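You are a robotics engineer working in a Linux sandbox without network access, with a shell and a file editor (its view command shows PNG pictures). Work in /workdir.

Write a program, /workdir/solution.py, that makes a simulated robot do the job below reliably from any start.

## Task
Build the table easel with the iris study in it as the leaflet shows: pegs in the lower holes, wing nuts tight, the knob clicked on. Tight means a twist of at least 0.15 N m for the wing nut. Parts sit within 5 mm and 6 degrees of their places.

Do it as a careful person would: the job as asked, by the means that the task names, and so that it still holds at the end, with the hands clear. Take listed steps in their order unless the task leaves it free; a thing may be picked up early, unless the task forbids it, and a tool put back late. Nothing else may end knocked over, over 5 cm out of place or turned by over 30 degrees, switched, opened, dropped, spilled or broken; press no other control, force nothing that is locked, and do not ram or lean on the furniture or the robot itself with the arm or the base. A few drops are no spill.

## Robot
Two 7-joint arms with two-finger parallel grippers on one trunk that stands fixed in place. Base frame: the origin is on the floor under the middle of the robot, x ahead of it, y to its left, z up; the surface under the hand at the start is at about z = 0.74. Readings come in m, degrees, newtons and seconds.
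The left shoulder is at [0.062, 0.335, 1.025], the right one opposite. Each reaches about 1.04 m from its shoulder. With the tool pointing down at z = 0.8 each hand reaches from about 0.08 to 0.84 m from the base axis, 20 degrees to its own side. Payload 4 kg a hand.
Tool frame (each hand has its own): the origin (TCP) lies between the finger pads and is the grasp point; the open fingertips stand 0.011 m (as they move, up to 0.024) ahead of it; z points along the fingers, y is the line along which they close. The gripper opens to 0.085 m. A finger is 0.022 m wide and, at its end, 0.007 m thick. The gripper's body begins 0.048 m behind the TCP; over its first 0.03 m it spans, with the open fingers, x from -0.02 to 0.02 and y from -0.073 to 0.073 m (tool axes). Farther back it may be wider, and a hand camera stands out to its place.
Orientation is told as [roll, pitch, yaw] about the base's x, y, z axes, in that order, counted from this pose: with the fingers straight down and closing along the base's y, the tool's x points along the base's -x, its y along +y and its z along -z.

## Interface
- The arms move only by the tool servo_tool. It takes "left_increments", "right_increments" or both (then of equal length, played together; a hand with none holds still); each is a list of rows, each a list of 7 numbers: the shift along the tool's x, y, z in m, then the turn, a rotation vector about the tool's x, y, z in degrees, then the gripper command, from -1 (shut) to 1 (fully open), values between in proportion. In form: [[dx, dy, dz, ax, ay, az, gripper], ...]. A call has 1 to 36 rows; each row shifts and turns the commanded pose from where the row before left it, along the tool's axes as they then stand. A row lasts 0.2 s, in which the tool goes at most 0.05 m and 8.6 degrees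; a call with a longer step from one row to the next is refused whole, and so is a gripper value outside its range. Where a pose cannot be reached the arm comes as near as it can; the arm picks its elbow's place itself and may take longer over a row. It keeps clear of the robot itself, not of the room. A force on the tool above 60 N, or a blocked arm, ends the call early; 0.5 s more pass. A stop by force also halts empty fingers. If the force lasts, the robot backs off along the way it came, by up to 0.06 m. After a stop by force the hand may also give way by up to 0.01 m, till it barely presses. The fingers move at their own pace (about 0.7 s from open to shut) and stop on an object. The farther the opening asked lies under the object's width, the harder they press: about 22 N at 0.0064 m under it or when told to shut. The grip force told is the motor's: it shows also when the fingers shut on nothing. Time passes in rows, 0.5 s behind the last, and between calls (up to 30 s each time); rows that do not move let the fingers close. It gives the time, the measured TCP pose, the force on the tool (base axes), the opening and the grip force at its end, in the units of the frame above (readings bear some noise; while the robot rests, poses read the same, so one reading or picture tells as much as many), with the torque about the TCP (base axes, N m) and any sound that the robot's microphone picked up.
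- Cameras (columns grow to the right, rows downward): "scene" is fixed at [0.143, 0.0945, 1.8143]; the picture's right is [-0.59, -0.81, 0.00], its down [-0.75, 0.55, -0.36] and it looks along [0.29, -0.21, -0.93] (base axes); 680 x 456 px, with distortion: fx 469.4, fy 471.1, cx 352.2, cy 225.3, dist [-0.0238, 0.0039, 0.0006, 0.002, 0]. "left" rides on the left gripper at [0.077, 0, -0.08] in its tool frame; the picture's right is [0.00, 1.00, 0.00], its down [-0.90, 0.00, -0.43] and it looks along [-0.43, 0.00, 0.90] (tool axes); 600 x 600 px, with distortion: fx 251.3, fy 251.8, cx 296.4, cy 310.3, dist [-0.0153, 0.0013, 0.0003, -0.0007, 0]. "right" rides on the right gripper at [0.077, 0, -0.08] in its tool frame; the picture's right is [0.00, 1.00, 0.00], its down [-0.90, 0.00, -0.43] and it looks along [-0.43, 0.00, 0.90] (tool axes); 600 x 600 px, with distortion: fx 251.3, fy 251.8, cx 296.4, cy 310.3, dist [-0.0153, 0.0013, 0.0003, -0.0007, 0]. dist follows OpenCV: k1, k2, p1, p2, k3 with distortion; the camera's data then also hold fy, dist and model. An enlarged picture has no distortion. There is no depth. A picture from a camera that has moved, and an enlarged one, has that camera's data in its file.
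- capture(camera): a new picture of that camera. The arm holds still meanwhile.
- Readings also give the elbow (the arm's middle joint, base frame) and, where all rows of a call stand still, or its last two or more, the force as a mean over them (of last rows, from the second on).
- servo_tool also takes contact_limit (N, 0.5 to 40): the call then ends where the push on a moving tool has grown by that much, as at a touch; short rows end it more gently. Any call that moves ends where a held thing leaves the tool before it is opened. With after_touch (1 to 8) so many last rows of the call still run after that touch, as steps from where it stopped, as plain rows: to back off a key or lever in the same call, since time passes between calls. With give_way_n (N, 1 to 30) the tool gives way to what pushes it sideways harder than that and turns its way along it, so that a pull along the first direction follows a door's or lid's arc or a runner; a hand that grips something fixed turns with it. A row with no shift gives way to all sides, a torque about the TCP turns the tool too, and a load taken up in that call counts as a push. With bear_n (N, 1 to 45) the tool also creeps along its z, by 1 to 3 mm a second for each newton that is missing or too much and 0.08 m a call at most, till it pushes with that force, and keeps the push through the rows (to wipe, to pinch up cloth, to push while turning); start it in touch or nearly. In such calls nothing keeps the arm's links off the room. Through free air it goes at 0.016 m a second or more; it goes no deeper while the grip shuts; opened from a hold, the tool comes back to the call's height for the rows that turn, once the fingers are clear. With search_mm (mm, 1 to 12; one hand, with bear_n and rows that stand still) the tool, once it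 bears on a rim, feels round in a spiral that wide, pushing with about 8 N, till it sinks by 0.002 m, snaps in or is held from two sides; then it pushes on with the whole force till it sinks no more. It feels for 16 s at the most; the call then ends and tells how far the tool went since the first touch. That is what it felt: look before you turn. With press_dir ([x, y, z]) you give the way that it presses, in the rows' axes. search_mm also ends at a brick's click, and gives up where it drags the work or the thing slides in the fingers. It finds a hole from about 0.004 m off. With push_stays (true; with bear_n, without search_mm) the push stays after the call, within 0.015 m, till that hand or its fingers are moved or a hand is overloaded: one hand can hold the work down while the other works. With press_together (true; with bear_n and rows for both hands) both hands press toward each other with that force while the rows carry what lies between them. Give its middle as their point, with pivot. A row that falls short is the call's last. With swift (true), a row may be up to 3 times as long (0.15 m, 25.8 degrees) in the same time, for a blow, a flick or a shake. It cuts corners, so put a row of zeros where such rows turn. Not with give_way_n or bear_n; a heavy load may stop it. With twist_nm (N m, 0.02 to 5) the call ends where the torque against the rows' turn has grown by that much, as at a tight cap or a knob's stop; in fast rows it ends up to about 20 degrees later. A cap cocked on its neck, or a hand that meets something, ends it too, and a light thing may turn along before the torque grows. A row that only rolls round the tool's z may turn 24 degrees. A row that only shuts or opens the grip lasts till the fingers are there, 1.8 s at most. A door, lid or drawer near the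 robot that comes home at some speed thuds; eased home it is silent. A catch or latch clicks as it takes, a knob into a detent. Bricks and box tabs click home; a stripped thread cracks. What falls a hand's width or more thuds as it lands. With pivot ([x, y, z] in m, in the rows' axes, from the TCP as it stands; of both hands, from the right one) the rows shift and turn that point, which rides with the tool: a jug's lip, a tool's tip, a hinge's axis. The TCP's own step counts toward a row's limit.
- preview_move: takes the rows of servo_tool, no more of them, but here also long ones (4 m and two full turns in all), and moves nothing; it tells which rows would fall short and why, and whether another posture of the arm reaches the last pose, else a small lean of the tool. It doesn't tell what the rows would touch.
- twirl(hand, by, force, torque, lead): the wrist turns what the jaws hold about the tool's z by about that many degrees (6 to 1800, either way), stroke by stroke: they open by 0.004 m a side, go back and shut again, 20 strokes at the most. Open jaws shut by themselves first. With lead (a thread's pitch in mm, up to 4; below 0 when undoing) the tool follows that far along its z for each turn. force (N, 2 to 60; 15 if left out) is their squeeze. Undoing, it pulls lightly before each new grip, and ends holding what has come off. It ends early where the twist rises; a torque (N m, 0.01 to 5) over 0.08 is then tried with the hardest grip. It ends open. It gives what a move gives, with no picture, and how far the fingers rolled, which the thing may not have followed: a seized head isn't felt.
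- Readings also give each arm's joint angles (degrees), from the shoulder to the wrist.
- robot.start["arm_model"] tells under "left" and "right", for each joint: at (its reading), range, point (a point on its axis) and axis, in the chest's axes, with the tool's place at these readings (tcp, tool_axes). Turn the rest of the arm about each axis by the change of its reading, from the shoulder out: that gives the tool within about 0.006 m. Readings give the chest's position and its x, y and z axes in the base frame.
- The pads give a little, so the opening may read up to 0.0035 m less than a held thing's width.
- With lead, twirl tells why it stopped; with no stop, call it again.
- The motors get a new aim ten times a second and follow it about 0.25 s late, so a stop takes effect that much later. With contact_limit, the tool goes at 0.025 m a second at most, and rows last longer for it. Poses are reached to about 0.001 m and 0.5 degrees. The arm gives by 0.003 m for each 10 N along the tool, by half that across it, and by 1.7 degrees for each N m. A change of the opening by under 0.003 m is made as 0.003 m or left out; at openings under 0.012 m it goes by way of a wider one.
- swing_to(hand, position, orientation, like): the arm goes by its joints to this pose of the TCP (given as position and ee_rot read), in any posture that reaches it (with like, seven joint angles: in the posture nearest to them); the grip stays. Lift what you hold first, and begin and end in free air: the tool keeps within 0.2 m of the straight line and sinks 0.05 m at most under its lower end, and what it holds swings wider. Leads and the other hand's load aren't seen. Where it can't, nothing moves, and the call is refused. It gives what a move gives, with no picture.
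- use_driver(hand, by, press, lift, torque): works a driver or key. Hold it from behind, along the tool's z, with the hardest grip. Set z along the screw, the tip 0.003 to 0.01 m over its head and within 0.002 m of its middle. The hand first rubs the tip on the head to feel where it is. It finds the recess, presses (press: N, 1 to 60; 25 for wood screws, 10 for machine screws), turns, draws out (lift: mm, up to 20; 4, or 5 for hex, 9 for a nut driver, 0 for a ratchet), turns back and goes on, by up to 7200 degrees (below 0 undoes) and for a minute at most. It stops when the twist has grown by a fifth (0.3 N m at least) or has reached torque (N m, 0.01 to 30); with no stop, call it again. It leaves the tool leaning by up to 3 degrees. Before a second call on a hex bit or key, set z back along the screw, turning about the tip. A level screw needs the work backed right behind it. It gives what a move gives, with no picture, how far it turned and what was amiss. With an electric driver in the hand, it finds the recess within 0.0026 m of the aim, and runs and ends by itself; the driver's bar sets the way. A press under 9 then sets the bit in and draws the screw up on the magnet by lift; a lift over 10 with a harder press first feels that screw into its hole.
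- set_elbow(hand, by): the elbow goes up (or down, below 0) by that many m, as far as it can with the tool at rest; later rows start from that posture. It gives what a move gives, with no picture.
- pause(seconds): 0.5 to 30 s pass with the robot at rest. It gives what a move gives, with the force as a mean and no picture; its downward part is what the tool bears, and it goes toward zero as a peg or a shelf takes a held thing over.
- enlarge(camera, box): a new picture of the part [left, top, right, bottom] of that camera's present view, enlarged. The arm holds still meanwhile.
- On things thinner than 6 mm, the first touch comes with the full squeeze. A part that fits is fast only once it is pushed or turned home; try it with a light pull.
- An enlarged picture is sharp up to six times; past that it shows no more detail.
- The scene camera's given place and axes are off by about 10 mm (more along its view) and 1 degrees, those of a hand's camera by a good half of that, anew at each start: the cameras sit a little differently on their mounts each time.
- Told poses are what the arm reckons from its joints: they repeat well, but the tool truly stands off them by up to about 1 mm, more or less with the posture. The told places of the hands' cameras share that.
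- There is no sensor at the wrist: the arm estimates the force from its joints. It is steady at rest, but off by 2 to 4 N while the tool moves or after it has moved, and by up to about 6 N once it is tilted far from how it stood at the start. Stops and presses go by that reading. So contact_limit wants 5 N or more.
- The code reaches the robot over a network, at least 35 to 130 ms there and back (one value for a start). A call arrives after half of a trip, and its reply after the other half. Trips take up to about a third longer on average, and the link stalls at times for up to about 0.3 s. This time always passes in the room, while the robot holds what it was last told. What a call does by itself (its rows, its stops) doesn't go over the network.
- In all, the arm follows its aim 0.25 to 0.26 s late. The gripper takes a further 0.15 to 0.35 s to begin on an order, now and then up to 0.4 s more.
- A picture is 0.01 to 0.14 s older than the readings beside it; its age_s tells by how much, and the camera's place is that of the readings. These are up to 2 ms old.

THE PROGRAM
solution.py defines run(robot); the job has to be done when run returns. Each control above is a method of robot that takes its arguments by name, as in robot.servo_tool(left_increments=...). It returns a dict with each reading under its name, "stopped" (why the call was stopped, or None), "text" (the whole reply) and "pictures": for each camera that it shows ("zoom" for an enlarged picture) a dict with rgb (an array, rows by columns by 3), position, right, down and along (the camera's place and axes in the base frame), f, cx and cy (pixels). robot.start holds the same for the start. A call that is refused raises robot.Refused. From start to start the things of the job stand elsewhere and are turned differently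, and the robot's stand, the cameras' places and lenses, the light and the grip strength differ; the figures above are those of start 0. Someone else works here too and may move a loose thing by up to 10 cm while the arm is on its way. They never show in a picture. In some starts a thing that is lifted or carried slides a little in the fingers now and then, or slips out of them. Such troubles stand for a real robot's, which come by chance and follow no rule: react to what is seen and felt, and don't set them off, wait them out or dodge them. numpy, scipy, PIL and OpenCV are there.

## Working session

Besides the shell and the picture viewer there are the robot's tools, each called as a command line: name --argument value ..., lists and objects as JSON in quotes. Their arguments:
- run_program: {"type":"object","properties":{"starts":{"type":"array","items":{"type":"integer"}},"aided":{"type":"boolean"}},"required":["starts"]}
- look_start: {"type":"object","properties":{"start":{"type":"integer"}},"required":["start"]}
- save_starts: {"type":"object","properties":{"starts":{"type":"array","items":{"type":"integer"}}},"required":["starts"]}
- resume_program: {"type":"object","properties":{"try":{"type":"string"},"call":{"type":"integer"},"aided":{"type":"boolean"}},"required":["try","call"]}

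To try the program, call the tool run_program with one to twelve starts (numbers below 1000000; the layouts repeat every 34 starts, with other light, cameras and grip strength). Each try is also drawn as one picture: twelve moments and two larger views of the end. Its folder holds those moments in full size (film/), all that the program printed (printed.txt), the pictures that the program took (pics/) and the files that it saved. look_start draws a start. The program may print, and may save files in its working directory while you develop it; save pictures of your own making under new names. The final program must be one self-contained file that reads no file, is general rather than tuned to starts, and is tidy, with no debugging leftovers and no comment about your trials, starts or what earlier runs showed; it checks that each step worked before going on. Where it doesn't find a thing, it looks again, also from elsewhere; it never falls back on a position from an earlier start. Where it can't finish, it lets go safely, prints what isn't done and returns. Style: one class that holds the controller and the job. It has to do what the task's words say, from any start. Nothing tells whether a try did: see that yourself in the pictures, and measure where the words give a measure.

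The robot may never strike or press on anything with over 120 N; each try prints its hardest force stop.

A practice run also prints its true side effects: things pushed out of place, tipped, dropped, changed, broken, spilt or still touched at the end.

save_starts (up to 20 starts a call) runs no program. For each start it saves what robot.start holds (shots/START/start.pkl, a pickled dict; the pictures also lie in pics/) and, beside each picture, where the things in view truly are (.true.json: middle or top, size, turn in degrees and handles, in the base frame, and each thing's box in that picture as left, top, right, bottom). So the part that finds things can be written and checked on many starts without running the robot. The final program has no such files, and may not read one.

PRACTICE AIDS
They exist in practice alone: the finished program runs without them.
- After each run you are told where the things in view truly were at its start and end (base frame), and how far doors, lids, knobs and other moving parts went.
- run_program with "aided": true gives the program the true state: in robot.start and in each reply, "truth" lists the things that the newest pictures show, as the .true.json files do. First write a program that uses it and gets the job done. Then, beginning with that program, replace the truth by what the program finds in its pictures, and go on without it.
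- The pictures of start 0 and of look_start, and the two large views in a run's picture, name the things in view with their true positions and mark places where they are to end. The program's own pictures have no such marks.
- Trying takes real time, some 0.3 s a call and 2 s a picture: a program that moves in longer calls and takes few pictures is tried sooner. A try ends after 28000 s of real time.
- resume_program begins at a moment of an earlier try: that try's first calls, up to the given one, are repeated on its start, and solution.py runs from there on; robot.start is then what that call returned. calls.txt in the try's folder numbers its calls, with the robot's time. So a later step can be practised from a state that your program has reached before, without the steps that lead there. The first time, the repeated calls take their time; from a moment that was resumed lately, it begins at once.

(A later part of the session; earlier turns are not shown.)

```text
[1264 #715]     OFF ['drive', 'push', 'push', 'go'] 3.76 0.32 F [-1.3  2.   5.5] [33.2 38.6  3.9 56.8 -9.9 71.9 29. ] time: 1264.3
[1264 #715]   push drive left 3.76 F [-1.3  2.   5.5]
[1264 #716]   meas drive off [1.41 0.28 1.96] [-0.05 -0.59 -0.18] part [56.   0.8] mates [17.    0.71] F [-1.3  2.   5.5]
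[1268 #719]   seated True knob [38.    0.95] [ 0.63  2.05 -0.03] [-0.32 -0.55  0.03] true 
[1276 #722]   easel 792 0.71 [ 1.53  0.42 -0.04 -0.26]
[1276 #722]   above knob [55.    0.93] 258.66 [ 0.52  0.05  2.68 -6.48] true 
[1286 #728]     OFF ['advance', 'advance', 'click_on', 'run_through'] 4.05 0.28 F [-0.9 -0.9  4.9] [ 23.8  44.8 -11.9  42.    8.6  93.7  73.3] time: 1286.5
[1288 #729]     OFF ['advance', 'advance', 'click_on', 'run_through'] 5.55 0.33 F [-1.3 -0.1  7.5] [ 23.7  44.7 -11.9  42.2   8.6  93.5  73.4] time: 1287.7
[1289 #730]     OFF ['advance', 'advance', 'click_on', 'run_through'] 6.98 0.44 F [-1.5 -0.6  8.7] [ 23.7  44.7 -11.9  42.2   8.7  93.4  73.3] time: 1288.9
[1290 #731]     OFF ['advance', 'advance', 'click_on', 'run_through'] 8.36 0.52 F [-1.8 -0.2 10.9] [24.3 44.4 -9.8 42.6  7.1 93.  74.1] time: 1290.1
[1291 #732]     OFF ['advance', 'advance', 'click_on', 'run_through'] 9.85 0.51 F [-1.3  0.2 12.4] [24.4 44.3 -9.8 42.8  7.1 92.8 74. ] time: 1291.3
[1292 #733]     OFF ['advance', 'advance', 'click_on', 'run_through'] 11.15 0.71 F [-1.2  1.3 14.4] [24.3 44.1 -9.8 43.2  7.1 92.5 74. ] time: 1292.5
[1294 #734]     call servo_tool ['advance', 'click_on', 'run_through'] F [-1.4  2.  14.6] None ['heard: snap'] []
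[1294 #734]     OFF ['advance', 'advance', 'click_on', 'run_through'] 11.65 0.61 F [-1.4  2.  14.6] [24.3 44.2 -9.9 43.2  7.1 92.4 74.1] time: 1293.7
[1297 #737]   easel 760 0.79 [-0.38 -0.18 -0.15 -0.63]
[1297 #737]   above knob [56.    0.96] 258.52 [-0.08 -0.18 -0.14  9.02] true 
[1297 #737] PUSHER 8 ('left', 0.036, 4.9, '(0.595,-0.136,0.832) tilt 75 dir 17 camup -0.0') cpu 0.28
[1309 #740]   easel 1140 0.74 [-0.86  4.99  0.13  3.15]
[1316 #744]   easel 1134 0.77 [ 0.23  0.96 -0.68 -4.88]
[1316 #744]   pushed; easel moved [-0.65  0.62 -0.55] 0.1
[1316 #744] PUSHER 8 ('left', 0.036, 5.4, '(0.514,-0.006,0.832) tilt 75 dir 47 camup 0.0') cpu 0.26
[1320 #746]   easel 648 0.66 [ 0.09 -1.5   0.67  2.69]
[1327 #750]   easel 655 0.66 [ 0.01 -0.11 -0.11 -1.8 ]
[1327 #750]   pushed; easel moved [ 0.11 -1.6   0.56] 0.05
The easel is built.
[1334 #751] END cpu 160.21 wall 1596.42 MB 339

start 79: the program ran to its end; ended at 1481 s after 760 calls; force stops 0; side effects: none; picture: runs/050_start79/film.png
truly, at the start (base frame, m): weighted easel sole middle [0.698, 0.013, 0.754], turned -38.0 degrees; easel foot middle [0.564, 0.106, 0.766], turned -39.0 degrees; easel upright middle [0.605, 0.221, 0.749], turned -44.0 degrees; ledge peg middle [0.505, 0.128, 0.747], turned -59.0 degrees; easel foot middle [0.701, -0.108, 0.766], turned 46.0 degrees; easel upright middle [0.855, -0.168, 0.749], turned -46.0 degrees; ledge peg middle [0.638, -0.125, 0.747], turned -77.0 degrees; picture ledge middle [0.952, -0.222, 0.748], turned 29.0 degrees; top rail middle [0.739, -0.247, 0.746], turned -51.0 degrees; easel mast middle [0.512, 0.202, 0.752], turned -134.0 degrees; iris study middle [0.701, 0.185, 0.819], turned -42.0 degrees; picture clamp middle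 [0.431, 0.038, 0.749], turned -139.0 degrees; brush trough middle [0.447, 0.215, 0.748], turned 44.0 degrees; wing nut middle [0.562, -0.071, 0.746], turned -104.0 degrees; wing nut middle [0.784, 0.173, 0.746], turned 72.0 degrees; mast knob middle [0.554, 0.018, 0.748], turned 170.0 degrees
truly, at the end (base frame, m): weighted easel sole middle [0.599, -0.06, 0.754], turned -58.0 degrees; easel foot middle [0.558, -0.003, 0.766], turned -59.0 degrees; easel upright middle [0.562, -0.001, 0.853], turned -60.0 degrees; easel foot middle [0.632, -0.122, 0.766], turned -58.0 degrees; easel upright middle [0.636, -0.119, 0.852], turned -58.0 degrees; picture ledge middle [0.59, -0.066, 0.824], turned -58.0 degrees; top rail middle [0.6, -0.06, 0.936], turned -58.0 degrees; easel mast middle [0.512, 0.202, 0.752], turned -134.0 degrees; iris study middle [0.701, 0.185, 0.819], turned -42.0 degrees; picture clamp middle [0.431, 0.038, 0.749], turned -139.0 degrees; brush trough middle [0.543, -0.094, 0.768], turned -58.0 degrees; wing nut middle [0.561, -0.001, 0.951], turned 64.0 degrees; wing nut middle [0.809, 0.171, 0.746], turned 7.0 degrees; mast knob middle [0.48, 0.079, 0.748], turned -121.0 degrees
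  76. -57. -11. -92.] off [-2.  0. -3.  0. -1. -1.  2.] 
[1375 #703]     swing 2 left [ 13.  29.  -5.  76. -58. -12. -90.] -> [ -40.    2.    0.   92.    0.   86. -150.] off [ 6. -0.  7.  0. -0. -0.  0.] 
[1375 #704]   detect scene 0.72 [] cpu 2.38
[1386 #709]   detect left 0.72 [('clamp', [0.43, 0.037, 0.749])] cpu 1.8
[1386 #709]   detect left 0.66 [] cpu 0.3
[1393 #711]   detect scene 0.66 [] cpu 0.34
[1393 #712]   detect scene 0.66 [] cpu 0.27
[1393 #713]   detect scene 0.66 [('nut', [0.81, 0.172, 0.746])] cpu 1.04
[1393 #713]   LOSE nut disbelieve
With 11 parts in place: there is no way to bring the nut to its seat.
[1393 #714]   detect scene 0.72 [] cpu 0.6
[1404 #718]   detect left 0.72 [] cpu 0.57
[1404 #718]   detect left 0.72 [('nut', [0.809, 0.172, 0.746])] cpu 0.74
[1404 #718]   LOSE nut disbelieve
With 11 parts in place: there is no way to bring the nut to its seat.
[1404 #719]   detect left 0.72 [] cpu 0.4
[1411 #721]   detect scene 0.72 [] cpu 0.6
[1416 #722]     OFF ['look_around', 'bring', 'travel', 'run_through'] 3.83 0.47 F [-1.8 -0.6  0.4] [   2.9   48.4  -14.    54.7    4.6   59.1 -132.5] time: 1416.0
[1420 #725]   detect left 0.72 [] cpu 0.49
[1420 #725]   detect left 0.66 [('nut', [0.809, 0.172, 0.746])] cpu 0.68
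[1420 #725]   LOSE nut disbelieve
With 11 parts in place: there is no way to bring the nut to its seat.
[1420 #726]   detect left 0.72 [] cpu 0.43
[1427 #728]   detect scene 0.72 [] cpu 0.57
[1435 #732]   detect left 0.72 [] cpu 0.51
[1435 #732]   detect left 0.66 [] cpu 0.64
[1442 #734]   detect scene 0.66 [] cpu 0.78
[1442 #735]   detect scene 0.66 [] cpu 0.36
[1442 #736]   detect scene 0.66 [] cpu 0.66
[1442 #737]   detect scene 0.66 [] cpu 0.29
[1442 #738]   detect scene 0.66 [] cpu 0.29
[1442 #739]   detect scene 0.66 [] cpu 0.24
[1442 #740]   detect scene 0.66 [] cpu 0.06
[1442 #741]   detect scene 0.66 [] cpu 0.09
[1450 #743]   detect left 0.66 [] cpu 0.23
[1452 #745]   detect left 0.66 [] cpu 0.31
[1455 #747]   detect left 0.66 [] cpu 0.36
[1460 #749]   detect left 0.66 [] cpu 0.3
[1462 #751]   detect left 0.66 [] cpu 0.29
[1471 #755]   detect right 0.66 [] cpu 0.23
[1474 #757]   detect right 0.66 [] cpu 0.06
[1476 #759]   detect right 0.66 [] cpu 0.1
[1476 #759]   LOSE mast advance
[1476 #759]   LOSE study advance
[1476 #759]   LOSE clamp advance
[1476 #759]   LOSE knob advance
With 11 parts in place: the nut is not to be found.
Not done: nut, mast, study, clamp, knob.
[1480 #760] END cpu 203.11 wall 1640.64 MB 339

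start 80: the program ran to its end; ended at 1868 s after 1079 calls; force stops 0; side effects: none; picture: runs/050_start80/film.png
truly, at the start (base frame, m): weighted easel sole middle [0.697, -0.018, 0.754], turned 137.0 degrees; easel foot middle [0.54, 0.075, 0.766], turned 128.0 degrees; easel upright middle [0.484, 0.106, 0.749], turned -39.0 degrees; ledge peg middle [0.553, -0.133, 0.747], turned -19.0 degrees; easel foot middle [0.621, -0.081, 0.766], turned 69.0 degrees; easel upright middle [0.82, -0.159, 0.749], turned -45.0 degrees; ledge peg middle [0.607, -0.209, 0.747], turned -56.0 degrees; picture ledge middle [0.896, -0.285, 0.748], turned -12.0 degrees; top rail middle [0.727, -0.35, 0.746], turned 135.0 degrees; easel mast middle [0.437, 0.129, 0.752], turned -135.0 degrees; iris study middle [0.666, 0.169, 0.819], turned -31.0 degrees; picture clamp middle [0.418, -0.048, 0.749], turned -107.0 degrees; brush trough middle [0.469, 0.228, 0.748], turned 46.0 degrees; wing nut middle [0.347, 0.104, 0.746], turned 19.0 degrees; wing nut middle [0.655, -0.223, 0.746], turned -152.0 degrees; mast knob middle [0.286, 0.039, 0.748], turned 145.0 degrees
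truly, at the end (base frame, m): weighted easel sole middle [0.587, -0.061, 0.754], turned 166.0 degrees; easel foot middle [0.518, -0.049, 0.766], turned -14.0 degrees; easel upright middle [0.519, -0.044, 0.852], turned 165.0 degrees; ledge peg middle [0.517, -0.055, 0.809], turned -14.0 degrees; easel foot middle [0.653, -0.083, 0.766], turned -14.0 degrees; easel upright middle [0.654, -0.078, 0.852], turned -15.0 degrees; ledge peg middle [0.651, -0.088, 0.809], turned -17.0 degrees; picture ledge middle [0.584, -0.072, 0.824], turned -14.0 degrees; top rail middle [0.588, -0.06, 0.936], turned 166.0 degrees; easel mast middle [0.587, -0.06, 0.877], turned -14.0 degrees; iris study middle [0.582, -0.081, 0.895], turned -14.0 degrees; picture clamp middle [0.585, -0.071, 0.972], turned -14.0 degrees; brush trough middle [0.57, -0.125, 0.768], turned -14.0 degrees; wing nut middle [0.519, -0.045, 0.951], turned -46.0 degrees; wing nut middle [0.654, -0.078, 0.951], turned 36.0 degrees; mast knob middle [0.588, -0.059, 1.004], turned 149.0 degrees
0.9  0.5 -1.2]
[1798 #1045]   meas drive off [-0.58  0.34  2.57] [ 0.4  -0.06 -0.12] part [55.    0.71] mates [23.    0.83] F [-0.9  0.5 -1.2]
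[1802 #1048]   seated True knob [51.    0.94] [-0.97  1.85  1.38] [-0.   -0.07  0.01] true 
[1803 #1050]   easel 574 0.86 [ 0.33 -0.35  0.21 -0.02]
[1803 #1050]   above knob [64.    0.91] 257.95 [  0.27   0.02   0.56 -30.37] true 
[1812 #1056]     OFF ['advance', 'advance', 'click_on', 'run_through'] 4.07 0.41 F [-0.4  1.2  4.7] [ 29.7  41.    5.8  48.4  -3.6  90.5 -40.5] time: 1811.5
[1815 #1059]     OFF ['advance', 'advance', 'click_on', 'run_through'] 4.4 0.5 F [0.1 0.8 8.7] [ 29.5  40.9   5.7  48.6  -3.9  90.  -40.3] time: 1815.0
[1816 #1060]     OFF ['advance', 'advance', 'click_on', 'run_through'] 5.75 0.61 F [-0.1  0.6 10.5] [ 29.5  40.7   5.7  49.   -3.8  89.7 -40.3] time: 1816.1
[1817 #1061]     OFF ['advance', 'advance', 'click_on', 'run_through'] 7.06 0.63 F [ 0.   1.4 12.6] [ 29.5  40.6   5.7  49.2  -3.8  89.4 -40.3] time: 1817.3
[1818 #1062]     call servo_tool ['advance', 'click_on', 'run_through'] F [-0.8  0.  13.6] None ['heard: snap'] []
[1818 #1062]     OFF ['advance', 'advance', 'click_on', 'run_through'] 7.78 0.61 F [-0.8  0.  13.6] [ 29.5  40.7   5.7  49.1  -3.9  89.5 -40.3] time: 1818.4
[1820 #1063]     OFF ['advance', 'advance', 'click_on', 'run_through'] 4.49 0.16 F [-1.8 -1.4 -1.3] [ 29.3  41.4   5.7  43.6  -3.9  95.1 -40.5] time: 1819.8
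[1821 #1065]   easel 580 0.73 [ 0.11 -0.16 -0.42  1.07]
[1821 #1065]   above knob [63.    0.86] 258.06 [ 0.28 -0.44  0.12 45.82] true 
[1821 #1065] PUSHER 8 ('right', 0.036, 3.0, '(0.643,-0.120,0.832) tilt 75 dir 76 camup 0.0') cpu 0.31
[1831 #1067]   easel 1036 0.62 [ 1.69 -2.05 -1.66 -2.3 ]
[1831 #1067]   easel 1033 0.62 [ 0.01  0.02 -0.02  0.12]
[1831 #1067]   easel 1033 0.62 [ 0.  0. -0. -0.]
[1841 #1071]   easel 1035 0.6 [ 0.09 -0.41 -0.42  0.76]
[1841 #1071]   easel 1034 0.6 [ 0.    0.   -0.01  0.05]
[1841 #1071]   easel 1034 0.6 [-0. -0. -0.  0.]
[1841 #1071]   pushed; easel moved [ 1.78 -2.5  -2.11] 0.08
[1841 #1071] PUSHER 8 ('right', 0.036, 2.7, '(0.502,-0.090,0.830) tilt 75 dir 91 camup 0.0') cpu 0.28
[1847 #1073]   easel 725 0.64 [ 0.78  1.05 -0.12 -5.48]
[1847 #1073]   easel 725 0.64 [ 0.    0.01 -0.   -0.03]
[1847 #1073]   easel 725 0.64 [-0.   -0.    0.    0.01]
[1857 #1077]   easel 720 0.67 [-0.1  -0.29  0.1   0.9 ]
[1857 #1077]   pushed; easel moved [ 0.63  1.06 -0.02] 0.26
The easel is built.
[1868 #1079] END cpu 359.01 wall 2559.06 MB 362

start 81: the program ran to its end; ended at 1351 s after 773 calls; force stops 0; side effects: none; picture: runs/050_start81/film.png
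truly, at the start (base frame, m): weighted easel sole middle [0.621, -0.005, 0.754], turned -81.0 degrees; easel foot middle [0.54, 0.168, 0.766], turned -50.0 degrees; easel upright middle [0.452, 0.152, 0.749], turned -45.0 degrees; ledge peg middle [0.47, -0.066, 0.747], turned -48.0 degrees; easel foot middle [0.733, -0.093, 0.766], turned -40.0 degrees; easel upright middle [0.788, -0.133, 0.749], turned -57.0 degrees; ledge peg middle [0.512, -0.094, 0.747], turned -35.0 degrees; picture ledge middle [0.834, -0.286, 0.748], turned -140.0 degrees; top rail middle [0.692, -0.223, 0.746], turned -45.0 degrees; easel mast middle [0.442, 0.21, 0.752], turned -139.0 degrees; iris study middle [0.691, 0.174, 0.819], turned -27.0 degrees; picture clamp middle [0.292, 0.102, 0.749], turned 3.0 degrees; brush trough middle [0.402, 0.242, 0.748], turned 45.0 degrees; wing nut middle [0.751, 0.042, 0.746], turned 55.0 degrees; wing nut middle [0.695, -0.319, 0.746], turned 177.0 degrees; mast knob middle [0.43, 0.04, 0.748], turned -142.0 degrees
truly, at the end (base frame, m): weighted easel sole middle [0.586, 0.024, 0.754], turned -120.0 degrees; easel foot middle [0.617, 0.086, 0.766], turned -121.0 degrees; easel upright middle [0.621, 0.084, 0.852], turned -122.0 degrees; ledge peg middle [0.612, 0.09, 0.809], turned -120.0 degrees; easel foot middle [0.546, -0.034, 0.766], turned -121.0 degrees; easel upright middle [0.551, -0.037, 0.852], turned -123.0 degrees; ledge peg middle [0.541, -0.031, 0.809], turned -120.0 degrees; picture ledge middle [0.576, 0.029, 0.824], turned -120.0 degrees; top rail middle [0.586, 0.022, 0.936], turned -120.0 degrees; easel mast middle [0.586, 0.023, 0.877], turned 60.0 degrees; iris study middle [0.569, 0.033, 0.895], turned -120.0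 degrees; picture clamp middle [0.577, 0.028, 0.972], turned -120.0 degrees; brush trough middle [0.529, 0.057, 0.768], turned 60.0 degrees; wing nut middle [0.55, -0.037, 0.951], turned 128.0 degrees; wing nut middle [0.621, 0.084, 0.951], turned -164.0 degrees; mast knob middle [0.588, 0.022, 1.004], turned -132.0 degrees
. ] time: 1288.2
[1289 #746]     OFF ['advance', 'advance', 'click_on', 'run_through'] 6.07 0.4 F [-1.7 -0.1  8.7] [ 29.6  44.6  -2.2  41.4   1.7  93.7 149. ] time: 1289.4
[1290 #747]     OFF ['advance', 'advance', 'click_on', 'run_through'] 7.48 0.4 F [-1.9  0.  10.2] [ 29.6  44.7  -2.2  41.4   1.8  93.6 148.9] time: 1290.5
[1292 #748]     OFF ['advance', 'advance', 'click_on', 'run_through'] 8.87 0.51 F [-1.7 -0.6 12.1] [ 29.5  44.5  -2.2  41.8   1.8  93.3 149. ] time: 1291.7
[1293 #749]     OFF ['advance', 'advance', 'click_on', 'run_through'] 10.27 0.6 F [-1.2 -0.4 14. ] [ 29.5  44.4  -2.2  42.    1.8  93.1 149. ] time: 1292.8
[1294 #750]     call servo_tool ['advance', 'click_on', 'run_through'] F [-2.  -0.2 15.8] None ['heard: snap'] []
[1294 #750]     OFF ['advance', 'advance', 'click_on', 'run_through'] 10.67 0.6 F [-2.  -0.2 15.8] [ 29.5  44.4  -2.3  42.2   1.8  92.9 148.9] time: 1294.0
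[1297 #753]   easel 756 0.76 [ 0.06  0.29 -1.13 -1.04]
[1297 #753]   above knob [52.    0.81] 258.75 [ 0.24 -0.16  0.12 -0.47] true 
[1297 #753] PUSHER 8 ('right', 0.06, 7.7, '(0.511,-0.025,0.841) tilt 75 dir -45 camup -0.0') cpu 0.25
[1304 #754]     swing 3 left [ 30.  46.  -2.  35.   2.  99. 149.] -> [-80.  13. -80.  90.  13.  88. 115.] off [-0. -1.  0.  0. -0. -0.  1.] 
[1309 #755]     swing 2 right [-12.   2.  29.  92.  -1.  87. 131.] -> [ 24.  26.   4.  83.  37. 100.  44.] off [-0. -0. -0.  0.  0.  0.  0.] 
[1314 #756]     swing 2 right [ 24.  26.   4.  83.  37. 100.  44.] -> [ 59.  50. -22.  74.  74. 113. -43.] off [ 1. -0.  3. -0. -1. -1.  1.] 
[1316 #758]   easel 1149 0.76 [-0.67  0.22 -0.22 -1.42]
[1323 #762]   easel 1144 0.76 [-0.49 -0.98  0.59  4.97]
[1323 #762]   pushed; easel moved [-1.13 -0.3   0.37] 0.2
[1323 #762] PUSHER 8 ('right', 0.036, 4.4, '(0.583,0.113,0.831) tilt 75 dir -15 camup -0.0') cpu 0.27
[1329 #764]     swing 3 right [ 67.  62.  -6.  77.  64.  98. -55.] -> [ 50.  64. -44.  76. 109. 104. -39.] off [ 1. -1.  3. -0. -2. -2. -1.] 
[1331 #766]   easel 715 0.68 [ 0.85  1.18  0.08 -4.97]
[1338 #770]   easel 696 0.76 [ 0.07 -0.11  0.02 -2.51]
[1338 #770]   pushed; easel moved [0.85 1.7  0.1 ] 0.43
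[1346 #772]     swing 2 right [ 51.  50. -44.  67. 104. 103. -19.] -> [  6.  26. -22.  79.  52.  94.  55.] off [ 1. -0.  1.  0. -0. -0.  0.] 
[1351 #773]     swing 2 right [  6.  26. -21.  79.  51.  94.  56.] -> [-40.   2.   0.  92.   0.  86. 130.] off [ 1. -0.  1.  0. -0.  0.  0.] 
The easel is built.
[1351 #773] END cpu 203.84 wall 1762.74 MB 366

start 82: the program ran to its end; ended at 2285 s after 1273 calls; force stops 0; side effects: none; picture: runs/050_start82/film.png
truly, at the start (base frame, m): weighted easel sole middle [0.643, -0.028, 0.754], turned -45.0 degrees; easel foot middle [0.503, 0.047, 0.766], turned -56.0 degrees; easel upright middle [0.491, 0.131, 0.749], turned -38.0 degrees; ledge peg middle [0.489, -0.094, 0.747], turned -58.0 degrees; easel foot middle [0.588, -0.108, 0.766], turned -132.0 degrees; easel upright middle [0.767, -0.175, 0.749], turned -56.0 degrees; ledge peg middle [0.64, -0.212, 0.747], turned -29.0 degrees; picture ledge middle [0.949, -0.206, 0.748], turned -43.0 degrees; top rail middle [0.807, -0.353, 0.746], turned -61.0 degrees; easel mast middle [0.493, 0.205, 0.752], turned -136.0 degrees; iris study middle [0.716, 0.144, 0.819], turned -49.0 degrees; picture clamp middle [0.51, -0.161, 0.749], turned 138.0 degrees; brush trough middle [0.437, 0.206, 0.748], turned 45.0 degrees; wing nut middle [0.81, -0.033, 0.746], turned 137.0 degrees; wing nut middle [0.729, -0.019, 0.746], turned -48.0 degrees; mast knob middle [0.332, 0.103, 0.748], turned 85.0 degrees
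truly, at the end (base frame, m): weighted easel sole middle [0.645, -0.067, 0.754], turned -64.0 degrees; easel foot middle [0.61, -0.006, 0.766], turned -64.0 degrees; easel upright middle [0.615, -0.004, 0.852], turned -66.0 degrees; ledge peg middle [0.605, -0.009, 0.81], turned -64.0 degrees; easel foot middle [0.672, -0.132, 0.766], turned -65.0 degrees; easel upright middle [0.676, -0.129, 0.852], turned -66.0 degrees; ledge peg middle [0.666, -0.133, 0.81], turned -66.0 degrees; picture ledge middle [0.636, -0.072, 0.824], turned -64.0 degrees; top rail middle [0.646, -0.066, 0.936], turned -64.0 degrees; easel mast middle [0.646, -0.066, 0.877], turned -64.0 degrees; iris study middle [0.628, -0.075, 0.895], turned -64.0 degrees; picture clamp middle [0.637, -0.072, 0.972], turned -64.0 degrees; brush trough middle [0.586, -0.095, 0.768], turned -64.0 degrees; wing nut middle [0.676, -0.129, 0.951], turned 74.0 degrees; wing nut middle [0.615, -0.004, 0.951], turned -111.0 degrees; mast knob middle [0.648, -0.066, 1.004], turned -6.0 degrees
0.77] 257.75 [-0.24  0.06  1.04 -3.26] true 
[2232 #1246]   push click_on left 1.71 F [-1.   0.7  3. ]
[2233 #1247]     OFF ['advance', 'advance', 'click_on', 'run_through'] 3.1 0.22 F [-1.   0.8  4.4] [ 23.3  53.4  -3.6  23.6   3.1 103.1 -24.8] time: 2232.9
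[2236 #1250]     OFF ['advance', 'advance', 'click_on', 'run_through'] 4.22 0.28 F [-1.   0.8  9.7] [ 23.3  53.   -3.6  24.5   3.1 102.3 -24.8] time: 2236.3
[2237 #1251]     OFF ['advance', 'advance', 'click_on', 'run_through'] 5.72 0.36 F [-1.2  0.5 11.3] [ 23.3  53.   -3.6  24.7   3.1 102.2 -24.8] time: 2237.4
[2239 #1252]     OFF ['advance', 'advance', 'click_on', 'run_through'] 7.04 0.45 F [-1.7  0.5 13.4] [ 23.2  52.8  -3.6  25.    3.1 101.8 -24.9] time: 2238.6
[2240 #1253]     OFF ['advance', 'advance', 'click_on', 'run_through'] 8.45 0.58 F [-1.8  0.3 14.7] [ 23.2  52.7  -3.6  25.2   3.1 101.7 -24.9] time: 2239.7
[2241 #1254]     call servo_tool ['advance', 'click_on', 'run_through'] F [-1.7  0.2 16.5] None ['heard: snap'] []
[2241 #1254]     OFF ['advance', 'advance', 'click_on', 'run_through'] 8.93 0.58 F [-1.7  0.2 16.5] [ 23.2  52.6  -3.7  25.7   3.1 101.4 -24.9] time: 2240.9
[2242 #1255]     OFF ['advance', 'advance', 'click_on', 'run_through'] 3.08 0.25 F [-1.3  0.2  0.5] [ 23.7  56.3  -3.2  13.3   3.  110.7 -24.5] time: 2242.2
[2244 #1257]   easel 1024 0.71 [-0.23 -0.06  0.4  -0.71]
[2244 #1257]   above knob [53.    0.85] 257.28 [ 0.1   0.52 -0.47 41.31] true 
[2244 #1257] PUSHER 8 ('left', 0.036, 4.5, '(0.638,-0.156,0.832) tilt 75 dir 11 camup -0.0') cpu 0.26
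[2250 #1258]     OFF ['bring', 'park', 'travel', 'run_through'] 3.58 0.42 F [ 0.  -0.5 -0.5] [-53.    3.1 -13.4  91.2   0.4  85.9 129.8] time: 2249.7
[2256 #1260]   easel 1144 0.78 [-6.03  0.3  -0.53 -0.55]
[2264 #1264]   easel 1145 0.77 [ 0.1  -0.2   0.72  0.11]
[2264 #1264]   pushed; easel moved [-0.93  0.07  0.19] 0.03
[2264 #1264] PUSHER 8 ('left', 0.036, 4.1, '(0.575,-0.023,0.832) tilt 75 dir 26 camup -0.0') cpu 0.28
[2267 #1266]   easel 920 0.76 [0.28 0.14 0.53 5.11]
[2274 #1270]   easel 925 0.82 [ 0.02 -0.54 -0.1  -5.21]
[2274 #1270]   pushed; easel moved [ 0.31 -0.17  0.43] 0.01
[2281 #1272]     swing 2 left [ 52.  57. -30.  84.  92. 101. 131.] -> [-14.  35. -55.  87.  53.  95. 123.] off [ 1. -1.  3. -0. -1. -1.  1.] 
[2285 #1273]     swing 2 left [-13.  34. -52.  87.  51.  93. 124.] -> [-80.  13. -80.  90.  13.  88. 115.] off [ 0. -0.  1.  0. -0. -0.  0.] 
The easel is built.
[2285 #1273] END cpu 434.85 wall 3185.01 MB 361

start 83: the program ran to its end; ended at 1157 s after 666 calls; force stops 0; side effects: easel nut0 on the floor; picture: runs/050_start83/film.png
truly, at the start (base frame, m): weighted easel sole middle [0.584, 0.053, 0.754], turned -135.0 degrees; easel foot middle [0.511, 0.22, 0.766], turned -45.0 degrees; easel upright middle [0.483, 0.258, 0.749], turned -47.0 degrees; ledge peg middle [0.468, -0.055, 0.747], turned -38.0 degrees; easel foot middle [0.63, -0.104, 0.766], turned -42.0 degrees; easel upright middle [0.784, -0.079, 0.749], turned -41.0 degrees; ledge peg middle [0.608, -0.04, 0.747], turned -78.0 degrees; picture ledge middle [0.945, -0.147, 0.748], turned 146.0 degrees; top rail middle [0.818, -0.21, 0.746], turned 171.0 degrees; easel mast middle [0.396, 0.229, 0.752], turned -138.0 degrees; iris study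 middle [0.637, 0.227, 0.819], turned -47.0 degrees; picture clamp middle [0.546, 0.146, 0.749], turned 77.0 degrees; brush trough middle [0.497, 0.402, 0.748], turned -135.0 degrees; wing nut middle [0.756, 0.055, 0.746], turned -71.0 degrees; wing nut middle [0.496, 0.073, 0.746], turned -78.0 degrees; mast knob middle [0.43, 0.084, 0.748], turned 88.0 degrees
truly, at the end (base frame, m): weighted easel sole middle [0.584, 0.053, 0.754], turned -136.0 degrees; easel foot middle [0.638, 0.099, 0.766], turned 44.0 degrees; easel upright middle [0.534, 0.005, 0.852], turned -137.0 degrees; ledge peg middle [0.643, 0.095, 0.809], turned 44.0 degrees; easel foot middle [0.538, 0.001, 0.766], turned 43.0 degrees; easel upright middle [0.635, 0.102, 0.852], turned -136.0 degrees; ledge peg middle [0.542, -0.003, 0.809], turned 45.0 degrees; picture ledge middle [0.592, 0.046, 0.824], turned 44.0 degrees; top rail middle [0.584, 0.053, 0.936], turned -135.0 degrees; easel mast middle [0.396, 0.229, 0.752], turned -138.0 degrees; iris study middle [0.637, 0.227, 0.819], turned -47.0 degrees; picture clamp middle [0.399, 0.04, 0.749], turned -40.0 degrees; brush trough middle [0.63, 0.006, 0.768], turned -136.0 degrees; wing nut middle [0.501, -0.03, 0.009], turned 147.0 degrees; wing nut middle [0.534, 0.005, 0.951], turned -91.0 degrees; mast knob middle [0.43, 0.084, 0.748], turned 88.0 degrees
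.  1. -0. -1. -0. -0.] 
[1055 #614]   easel 1142 0.64 [-1.44  0.04  0.37  2.09]
[1055 #614]   easel 1142 0.64 [-0.   -0.01  0.02 -0.01]
[1055 #614]   easel 1142 0.64 [-0. -0.  0. -0.]
[1065 #618]   easel 1158 0.63 [ 0.14  0.74 -1.03 -0.15]
[1065 #618]   easel 1157 0.63 [ 0.01  0.01 -0.03 -0.03]
[1065 #618]   easel 1157 0.63 [-0.   -0.   -0.    0.01]
[1065 #618]   pushed; easel moved [-1.28  0.91 -0.67] 0.11
[1065 #618] PUSHER 8 ('right', 0.036, 4.7, '(0.565,-0.033,0.831) tilt 75 dir 89 camup -0.0') cpu 0.31
[1071 #620]   easel 964 0.78 [0.37 0.11 0.51 1.87]
[1078 #624]   easel 962 0.79 [-0.11 -0.13  0.13 -2.08]
[1078 #624]   pushed; easel moved [0.26 0.09 0.64] 0.01
[1078 #625]   detect right 0.72 [] cpu 3.21
[1085 #626]     swing 1 right [  7.  68.  20.  84.  89. -93.  61.] -> [  1.  51.  15.  86.  66. -48.  78.] off [-1. -0. -1. -0.  1.  0. -0.] 
[1088 #627]     swing 1 right [  1.  51.  14.  85.  67. -48.  78.] -> [-4. 35. 10. 88. 44. -3. 95.] off [-1. -0. -1. -0.  4.  0. -3.] 
[1092 #628]     swing 1 right [-5. 35.  9. 88. 48. -3. 92.] -> [-10.  19.   5.  90.  24.  41. 111.] off [-0. -0. -1.  0.  1. -0. -1.] 
[1094 #629]     swing 1 right [-10.  18.   4.  90.  25.  41. 110.] -> [-15.   2.   0.  92.   0.  86. 130.] off [-2. -0. -1.  0. -0. -0.  0.] 
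[1094 #630]   detect scene 0.72 [('mast', [0.397, 0.23, 0.752]), ('study', [0.638, 0.227, 0.82]), ('clamp', [0.401, 0.04, 0.749])] cpu 6.41
[1111 #636]   detect left 0.72 [('knob', [0.431, 0.084, 0.748])] cpu 2.01
[1111 #636]   detect right 0.66 [] cpu 0.3
[1117 #638]   detect scene 0.66 [] cpu 0.34
[1117 #639]   detect scene 0.66 [] cpu 0.27
[1117 #640]   detect scene 0.66 [] cpu 0.36
[1117 #641]   detect scene 0.66 [] cpu 0.28
[1117 #642]   detect scene 0.66 [] cpu 0.28
[1117 #643]   detect scene 0.66 [] cpu 0.21
[1117 #644]   detect scene 0.66 [] cpu 0.12
[1117 #645]   detect scene 0.66 [] cpu 0.11
[1124 #647]   detect right 0.66 [] cpu 0.26
[1130 #650]   detect left 0.66 [] cpu 0.25
[1135 #653]   detect right 0.66 [] cpu 0.28
[1141 #656]   detect left 0.66 [] cpu 0.2
[1147 #659]   detect right 0.66 [] cpu 0.24
[1149 #661]   detect right 0.66 [] cpu 0.24
[1152 #663]   detect right 0.66 [] cpu 0.1
[1154 #665]   detect right 0.66 [] cpu 0.06
[1154 #665]   LOSE mast advance
[1154 #665]   LOSE study advance
[1154 #665]   LOSE clamp advance
[1154 #665]   LOSE knob advance
With 11 parts in place: the nut is not to be found.
Not done: nut, mast, study, clamp, knob.
[1157 #666] END cpu 146.88 wall 1307.86 MB 321

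start 84: the program ran to its end; ended at 1703 s after 1001 calls; force stops 0; side effects: none; picture: runs/050_start84/film.png
truly, at the start (base frame, m): weighted easel sole middle [0.698, 0.015, 0.754], turned -44.0 degrees; easel foot middle [0.596, -0.012, 0.766], turned 42.0 degrees; easel upright middle [0.543, 0.171, 0.749], turned -45.0 degrees; ledge peg middle [0.562, -0.134, 0.747], turned -78.0 degrees; easel foot middle [0.826, 0.042, 0.766], turned -118.0 degrees; easel upright middle [0.843, -0.128, 0.749], turned -45.0 degrees; ledge peg middle [0.616, -0.182, 0.747], turned -69.0 degrees; picture ledge middle [0.895, -0.164, 0.748], turned 39.0 degrees; top rail middle [0.883, -0.316, 0.746], turned 43.0 degrees; easel mast middle [0.485, 0.167, 0.752], turned -132.0 degrees; iris study middle [0.692, 0.199, 0.819], turned -58.0 degrees; picture clamp middle [0.458, 0.016, 0.749], turned -84.0 degrees; brush trough middle [0.485, 0.247, 0.748], turned 48.0 degrees; wing nut middle [0.535, -0.088, 0.746], turned 146.0 degrees; wing nut middle [0.715, -0.157, 0.746], turned -114.0 degrees; mast knob middle [0.542, 0.098, 0.748], turned -29.0 degrees
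truly, at the end (base frame, m): weighted easel sole middle [0.571, 0.004, 0.754], turned -55.0 degrees; easel foot middle [0.607, -0.055, 0.766], turned -56.0 degrees; easel upright middle [0.531, 0.062, 0.852], turned -57.0 degrees; ledge peg middle [0.602, -0.058, 0.81], turned -57.0 degrees; easel foot middle [0.527, 0.059, 0.766], turned -55.0 degrees; easel upright middle [0.611, -0.053, 0.852], turned -57.0 degrees; ledge peg middle [0.522, 0.056, 0.81], turned -57.0 degrees; picture ledge middle [0.562, -0.002, 0.824], turned -55.0 degrees; top rail middle [0.572, 0.005, 0.936], turned 125.0 degrees; easel mast middle [0.572, 0.005, 0.877], turned -55.0 degrees; iris study middle [0.555, -0.007, 0.895], turned -55.0 degrees; picture clamp middle [0.563, -0.001, 0.972], turned -55.0 degrees; brush trough middle [0.517, -0.033, 0.768], turned 125.0 degrees; wing nut middle [0.531, 0.062, 0.951], turned 179.0 degrees; wing nut middle [0.611, -0.053, 0.951], turned 94.0 degrees; mast knob middle [0.573, 0.006, 1.004], turned -3.0 degrees
.44 F [-1.5 -0.8  0.9] [26.5 27.9 -1.2 64.1 -7.  75.1 28.4] time: 1643.2
[1643 #972]   seated True knob [38.    0.89] [0.27 1.85 0.32] [-0.06 -0.49 -0.29] true 
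[1645 #974]   easel 511 0.74 [ 0.05 -0.17  0.02  0.15]
[1645 #974]   above knob [54.    0.63] 256.58 [-0.29  0.04  0.26 -7.74] true 
[1651 #977]   push click_on left 1.78 F [-1.7 -0.5  3.5]
[1652 #978]     OFF ['advance', 'advance', 'click_on', 'run_through'] 3.17 0.31 F [-1.8 -0.3  5.8] [31.3 43.9 -2.4 42.8  1.6 93.1 42. ] time: 1651.8
[1653 #979]     OFF ['advance', 'advance', 'click_on', 'run_through'] 4.55 0.38 F [-1.8 -0.2  7.3] [31.3 43.9 -2.4 43.   1.6 92.9 42. ] time: 1653.0
[1654 #980]     OFF ['advance', 'advance', 'click_on', 'run_through'] 5.96 0.42 F [-1.9 -0.2  9.8] [31.2 43.8 -2.4 43.2  1.6 92.7 41.9] time: 1654.2
[1656 #981]     OFF ['advance', 'advance', 'click_on', 'run_through'] 7.48 0.54 F [-1.7  0.2 11.2] [31.3 43.7 -2.4 43.3  1.6 92.6 41.9] time: 1655.5
[1657 #982]     OFF ['advance', 'advance', 'click_on', 'run_through'] 8.85 0.6 F [-1.8 -0.3 12.3] [31.2 43.6 -2.4 43.5  1.6 92.3 42. ] time: 1656.7
[1658 #983]     OFF ['advance', 'advance', 'click_on', 'run_through'] 10.28 0.68 F [-2.2  0.5 14.8] [31.2 43.6 -2.4 43.5  1.6 92.2 42. ] time: 1657.9
[1659 #984]     OFF ['advance', 'advance', 'click_on', 'run_through'] 11.54 0.79 F [-2.2 -0.4 16.3] [31.1 43.5 -2.5 43.8  1.6 91.9 42. ] time: 1659.1
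[1660 #985]     call servo_tool ['advance', 'click_on', 'run_through'] F [-2.4  1.1 17.9] None ['heard: snap'] []
[1660 #985]     OFF ['advance', 'advance', 'click_on', 'run_through'] 12.35 0.81 F [-2.4  1.1 17.9] [31.2 43.4 -2.4 44.1  1.7 91.8 41.9] time: 1660.3
[1663 #988]   easel 567 0.79 [ 0.19  0.03  0.05 -0.38]
[1663 #988]   above knob [55.    0.84] 257.38 [-0.18 -0.15  0.8  -5.87] true 
[1663 #988] PUSHER 8 ('left', 0.036, 4.8, '(0.577,-0.084,0.832) tilt 75 dir 20 camup 0.0') cpu 0.28
[1673 #990]   easel 1145 0.78 [-0.85 -0.39 -0.59  3.73]
[1681 #994]   easel 1141 0.75 [ 0.46  0.39  0.24 -1.72]
[1681 #994]   pushed; easel moved [-0.38  0.06 -0.36] 0.12
[1681 #994] PUSHER 8 ('left', 0.036, 5.0, '(0.489,0.041,0.832) tilt 75 dir 50 camup 0.0') cpu 0.29
[1686 #996]   easel 719 0.62 [ 0.44 -0.17 -0.06 -2.33]
[1686 #996]   easel 719 0.61 [ 0.    0.01 -0.   -0.01]
[1686 #996]   easel 719 0.61 [-0. -0.  0.  0.]
[1696 #1000]   easel 721 0.67 [-0.22 -0.17  0.47 -1.93]
[1696 #1000]   pushed; easel moved [0.19 0.05 0.41] 0.24
The easel is built.
[1703 #1001] END cpu 191.57 wall 1965.24 MB 361

start 85: the program ran to its end; ended at 1593 s after 920 calls; force stops 0; side effects: none; picture: runs/050_start85/film.png
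truly, at the start (base frame, m): weighted easel sole middle [0.498, -0.179, 0.754], turned -4.0 degrees; easel foot middle [0.52, 0.031, 0.766], turned -100.0 degrees; easel upright middle [0.539, 0.092, 0.749], turned -88.0 degrees; ledge peg middle [0.339, 0.035, 0.747], turned -55.0 degrees; easel foot middle [0.485, -0.255, 0.766], turned -97.0 degrees; easel upright middle [0.506, -0.337, 0.749], turned -90.0 degrees; ledge peg middle [0.43, -0.102, 0.747], turned -113.0 degrees; picture ledge middle [0.501, -0.421, 0.748], turned 162.0 degrees; top rail middle [0.364, -0.343, 0.746], turned -91.0 degrees; easel mast middle [0.549, 0.152, 0.752], turned -179.0 degrees; iris study middle [0.509, -0.069, 0.819], turned -116.0 degrees; picture clamp middle [0.331, -0.13, 0.749], turned 28.0 degrees; brush trough middle [0.586, 0.201, 0.748], turned 4.0 degrees; wing nut middle [0.346, 0.103, 0.746], turned 108.0 degrees; wing nut middle [0.294, -0.258, 0.746], turned -145.0 degrees; mast knob middle [0.403, -0.043, 0.748], turned -151.0 degrees
truly, at the end (base frame, m): weighted easel sole middle [0.491, -0.4, 0.754], turned -100.0 degrees; easel foot middle [0.475, -0.468, 0.766], turned -100.0 degrees; easel upright middle [0.479, -0.469, 0.852], turned 80.0 degrees; easel foot middle [0.498, -0.33, 0.766], turned -101.0 degrees; easel upright middle [0.502, -0.331, 0.853], turned 79.0 degrees; ledge peg middle [0.489, -0.329, 0.809], turned -100.0 degrees; picture ledge middle [0.48, -0.398, 0.824], turned -99.0 degrees; top rail middle [0.491, -0.4, 0.936], turned -99.0 degrees; easel mast middle [0.549, 0.152, 0.752], turned -179.0 degrees; iris study middle [0.509, -0.069, 0.819], turned -116.0 degrees; picture clamp middle [0.331, -0.13, 0.749], turned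 28.0 degrees; brush trough middle [0.426, -0.388, 0.768], turned -100.0 degrees; wing nut middle [0.512, -0.31, 0.778], turned -11.0 degrees; wing nut middle [0.501, -0.331, 0.951], turned -146.0 degrees; mast knob middle [0.403, -0.043, 0.748], turned -151.0 degrees
.  69. 158.] -> [-45.  19. -17. 112.  71.  -3. 109.] off [-0. -0. -0. -0. -1.  0.  1.] 
[1511 #876]     swing 2 right [-45.  19. -17. 112.  70.  -3. 110.] -> [-97.  26. -27. 129. 119. -76.  60.] off [ 1. -0.  1. -0. -0. -0.  0.] 
[1513 #878]   easel 658 0.82 [ 1.14  1.26 -0.94 -7.36]
[1520 #882]   easel 669 0.8 [0.03 0.34 0.03 2.35]
[1520 #882]   pushed; easel moved [ 1.12  1.35 -0.91] 0.29
[1520 #882] PUSHER 8 None cpu 0.22
[1520 #882] PUSHER 6 None cpu 0.23
[1520 #882] PUSHER 4.5 None cpu 0.23
[1520 #882] PUSHER 2.5 None cpu 0.23
A peg is out of reach under the ledge and is left as it was put in.
[1520 #882]   pushed; easel moved [-0. -0.  0.] 0.0
[1520 #883]   detect right 0.72 [('study', [0.517, -0.056, 0.819])] cpu 2.5
[1528 #885]     swing 1 right [-92.  53. -20. 132. 115. -59.  86.] -> [-77.  41. -20. 122.  87. -22.  97.] off [ 0. -0.  1.  0. -0. -1.  1.] 
[1530 #886]     swing 1 right [-77.  40. -20. 122.  86. -23.  97.] -> [-63.  28. -20. 112.  58.  14. 108.] off [-0.  0. -0. -0. -0.  0.  0.] 
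[1535 #887]     swing 2 right [-63.  28. -20. 112.  58.  14. 108.] -> [-34.   3. -20.  91.   1.  86. 129.] off [-1.  0. -1. -0. -0. -0. -0.] 
[1535 #888]   detect scene 0.72 [('mast', [0.549, 0.152, 0.752])] cpu 2.77
[1543 #892]   detect left 0.72 [] cpu 1.67
[1543 #892]   detect left 0.66 [] cpu 1.33
[1554 #894]   detect scene 0.66 [] cpu 2.49
[1554 #895]   detect scene 0.66 [('clamp', [0.332, -0.131, 0.749]), ('knob', [0.402, -0.046, 0.748])] cpu 3.03
[1554 #896]   detect scene 0.66 [] cpu 0.32
[1554 #897]   detect scene 0.66 [] cpu 0.31
[1554 #898]   detect scene 0.66 [] cpu 0.3
[1554 #899]   detect scene 0.66 [] cpu 0.29
[1554 #900]   detect scene 0.66 [] cpu 0.1
[1554 #901]   detect scene 0.66 [] cpu 0.26
[1564 #903]   detect left 0.66 [] cpu 0.43
[1567 #905]   detect left 0.66 [] cpu 0.61
[1575 #909]   detect right 0.66 [] cpu 0.32
[1578 #910]     swing 3 right [ 11.  41. -23.  66.  16.  76.  88.] -> [ 34.  13.   0. 109.   0.  58. 116.] off [-2. -0. -2.  0.  0. -0. -1.] 
[1578 #911]   detect right 0.66 [] cpu 0.55
[1581 #913]   detect right 0.66 [] cpu 0.09
[1584 #915]   detect right 0.66 [] cpu 0.55
[1588 #917]   detect right 0.66 [] cpu 0.21
[1590 #919]   detect right 0.66 [] cpu 0.26
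[1590 #919]   LOSE mast advance
[1590 #919]   LOSE study advance
[1590 #919]   LOSE clamp advance
[1590 #919]   LOSE knob advance
With 11 parts in place: the nut is not to be found.
Not done: nut, mast, study, clamp, knob.
[1592 #920] END cpu 267.85 wall 1785.83 MB 333

start 86: the program ran to its end; ended at 1205 s after 678 calls; force stops 0; side effects: none; picture: runs/050_start86/film.png
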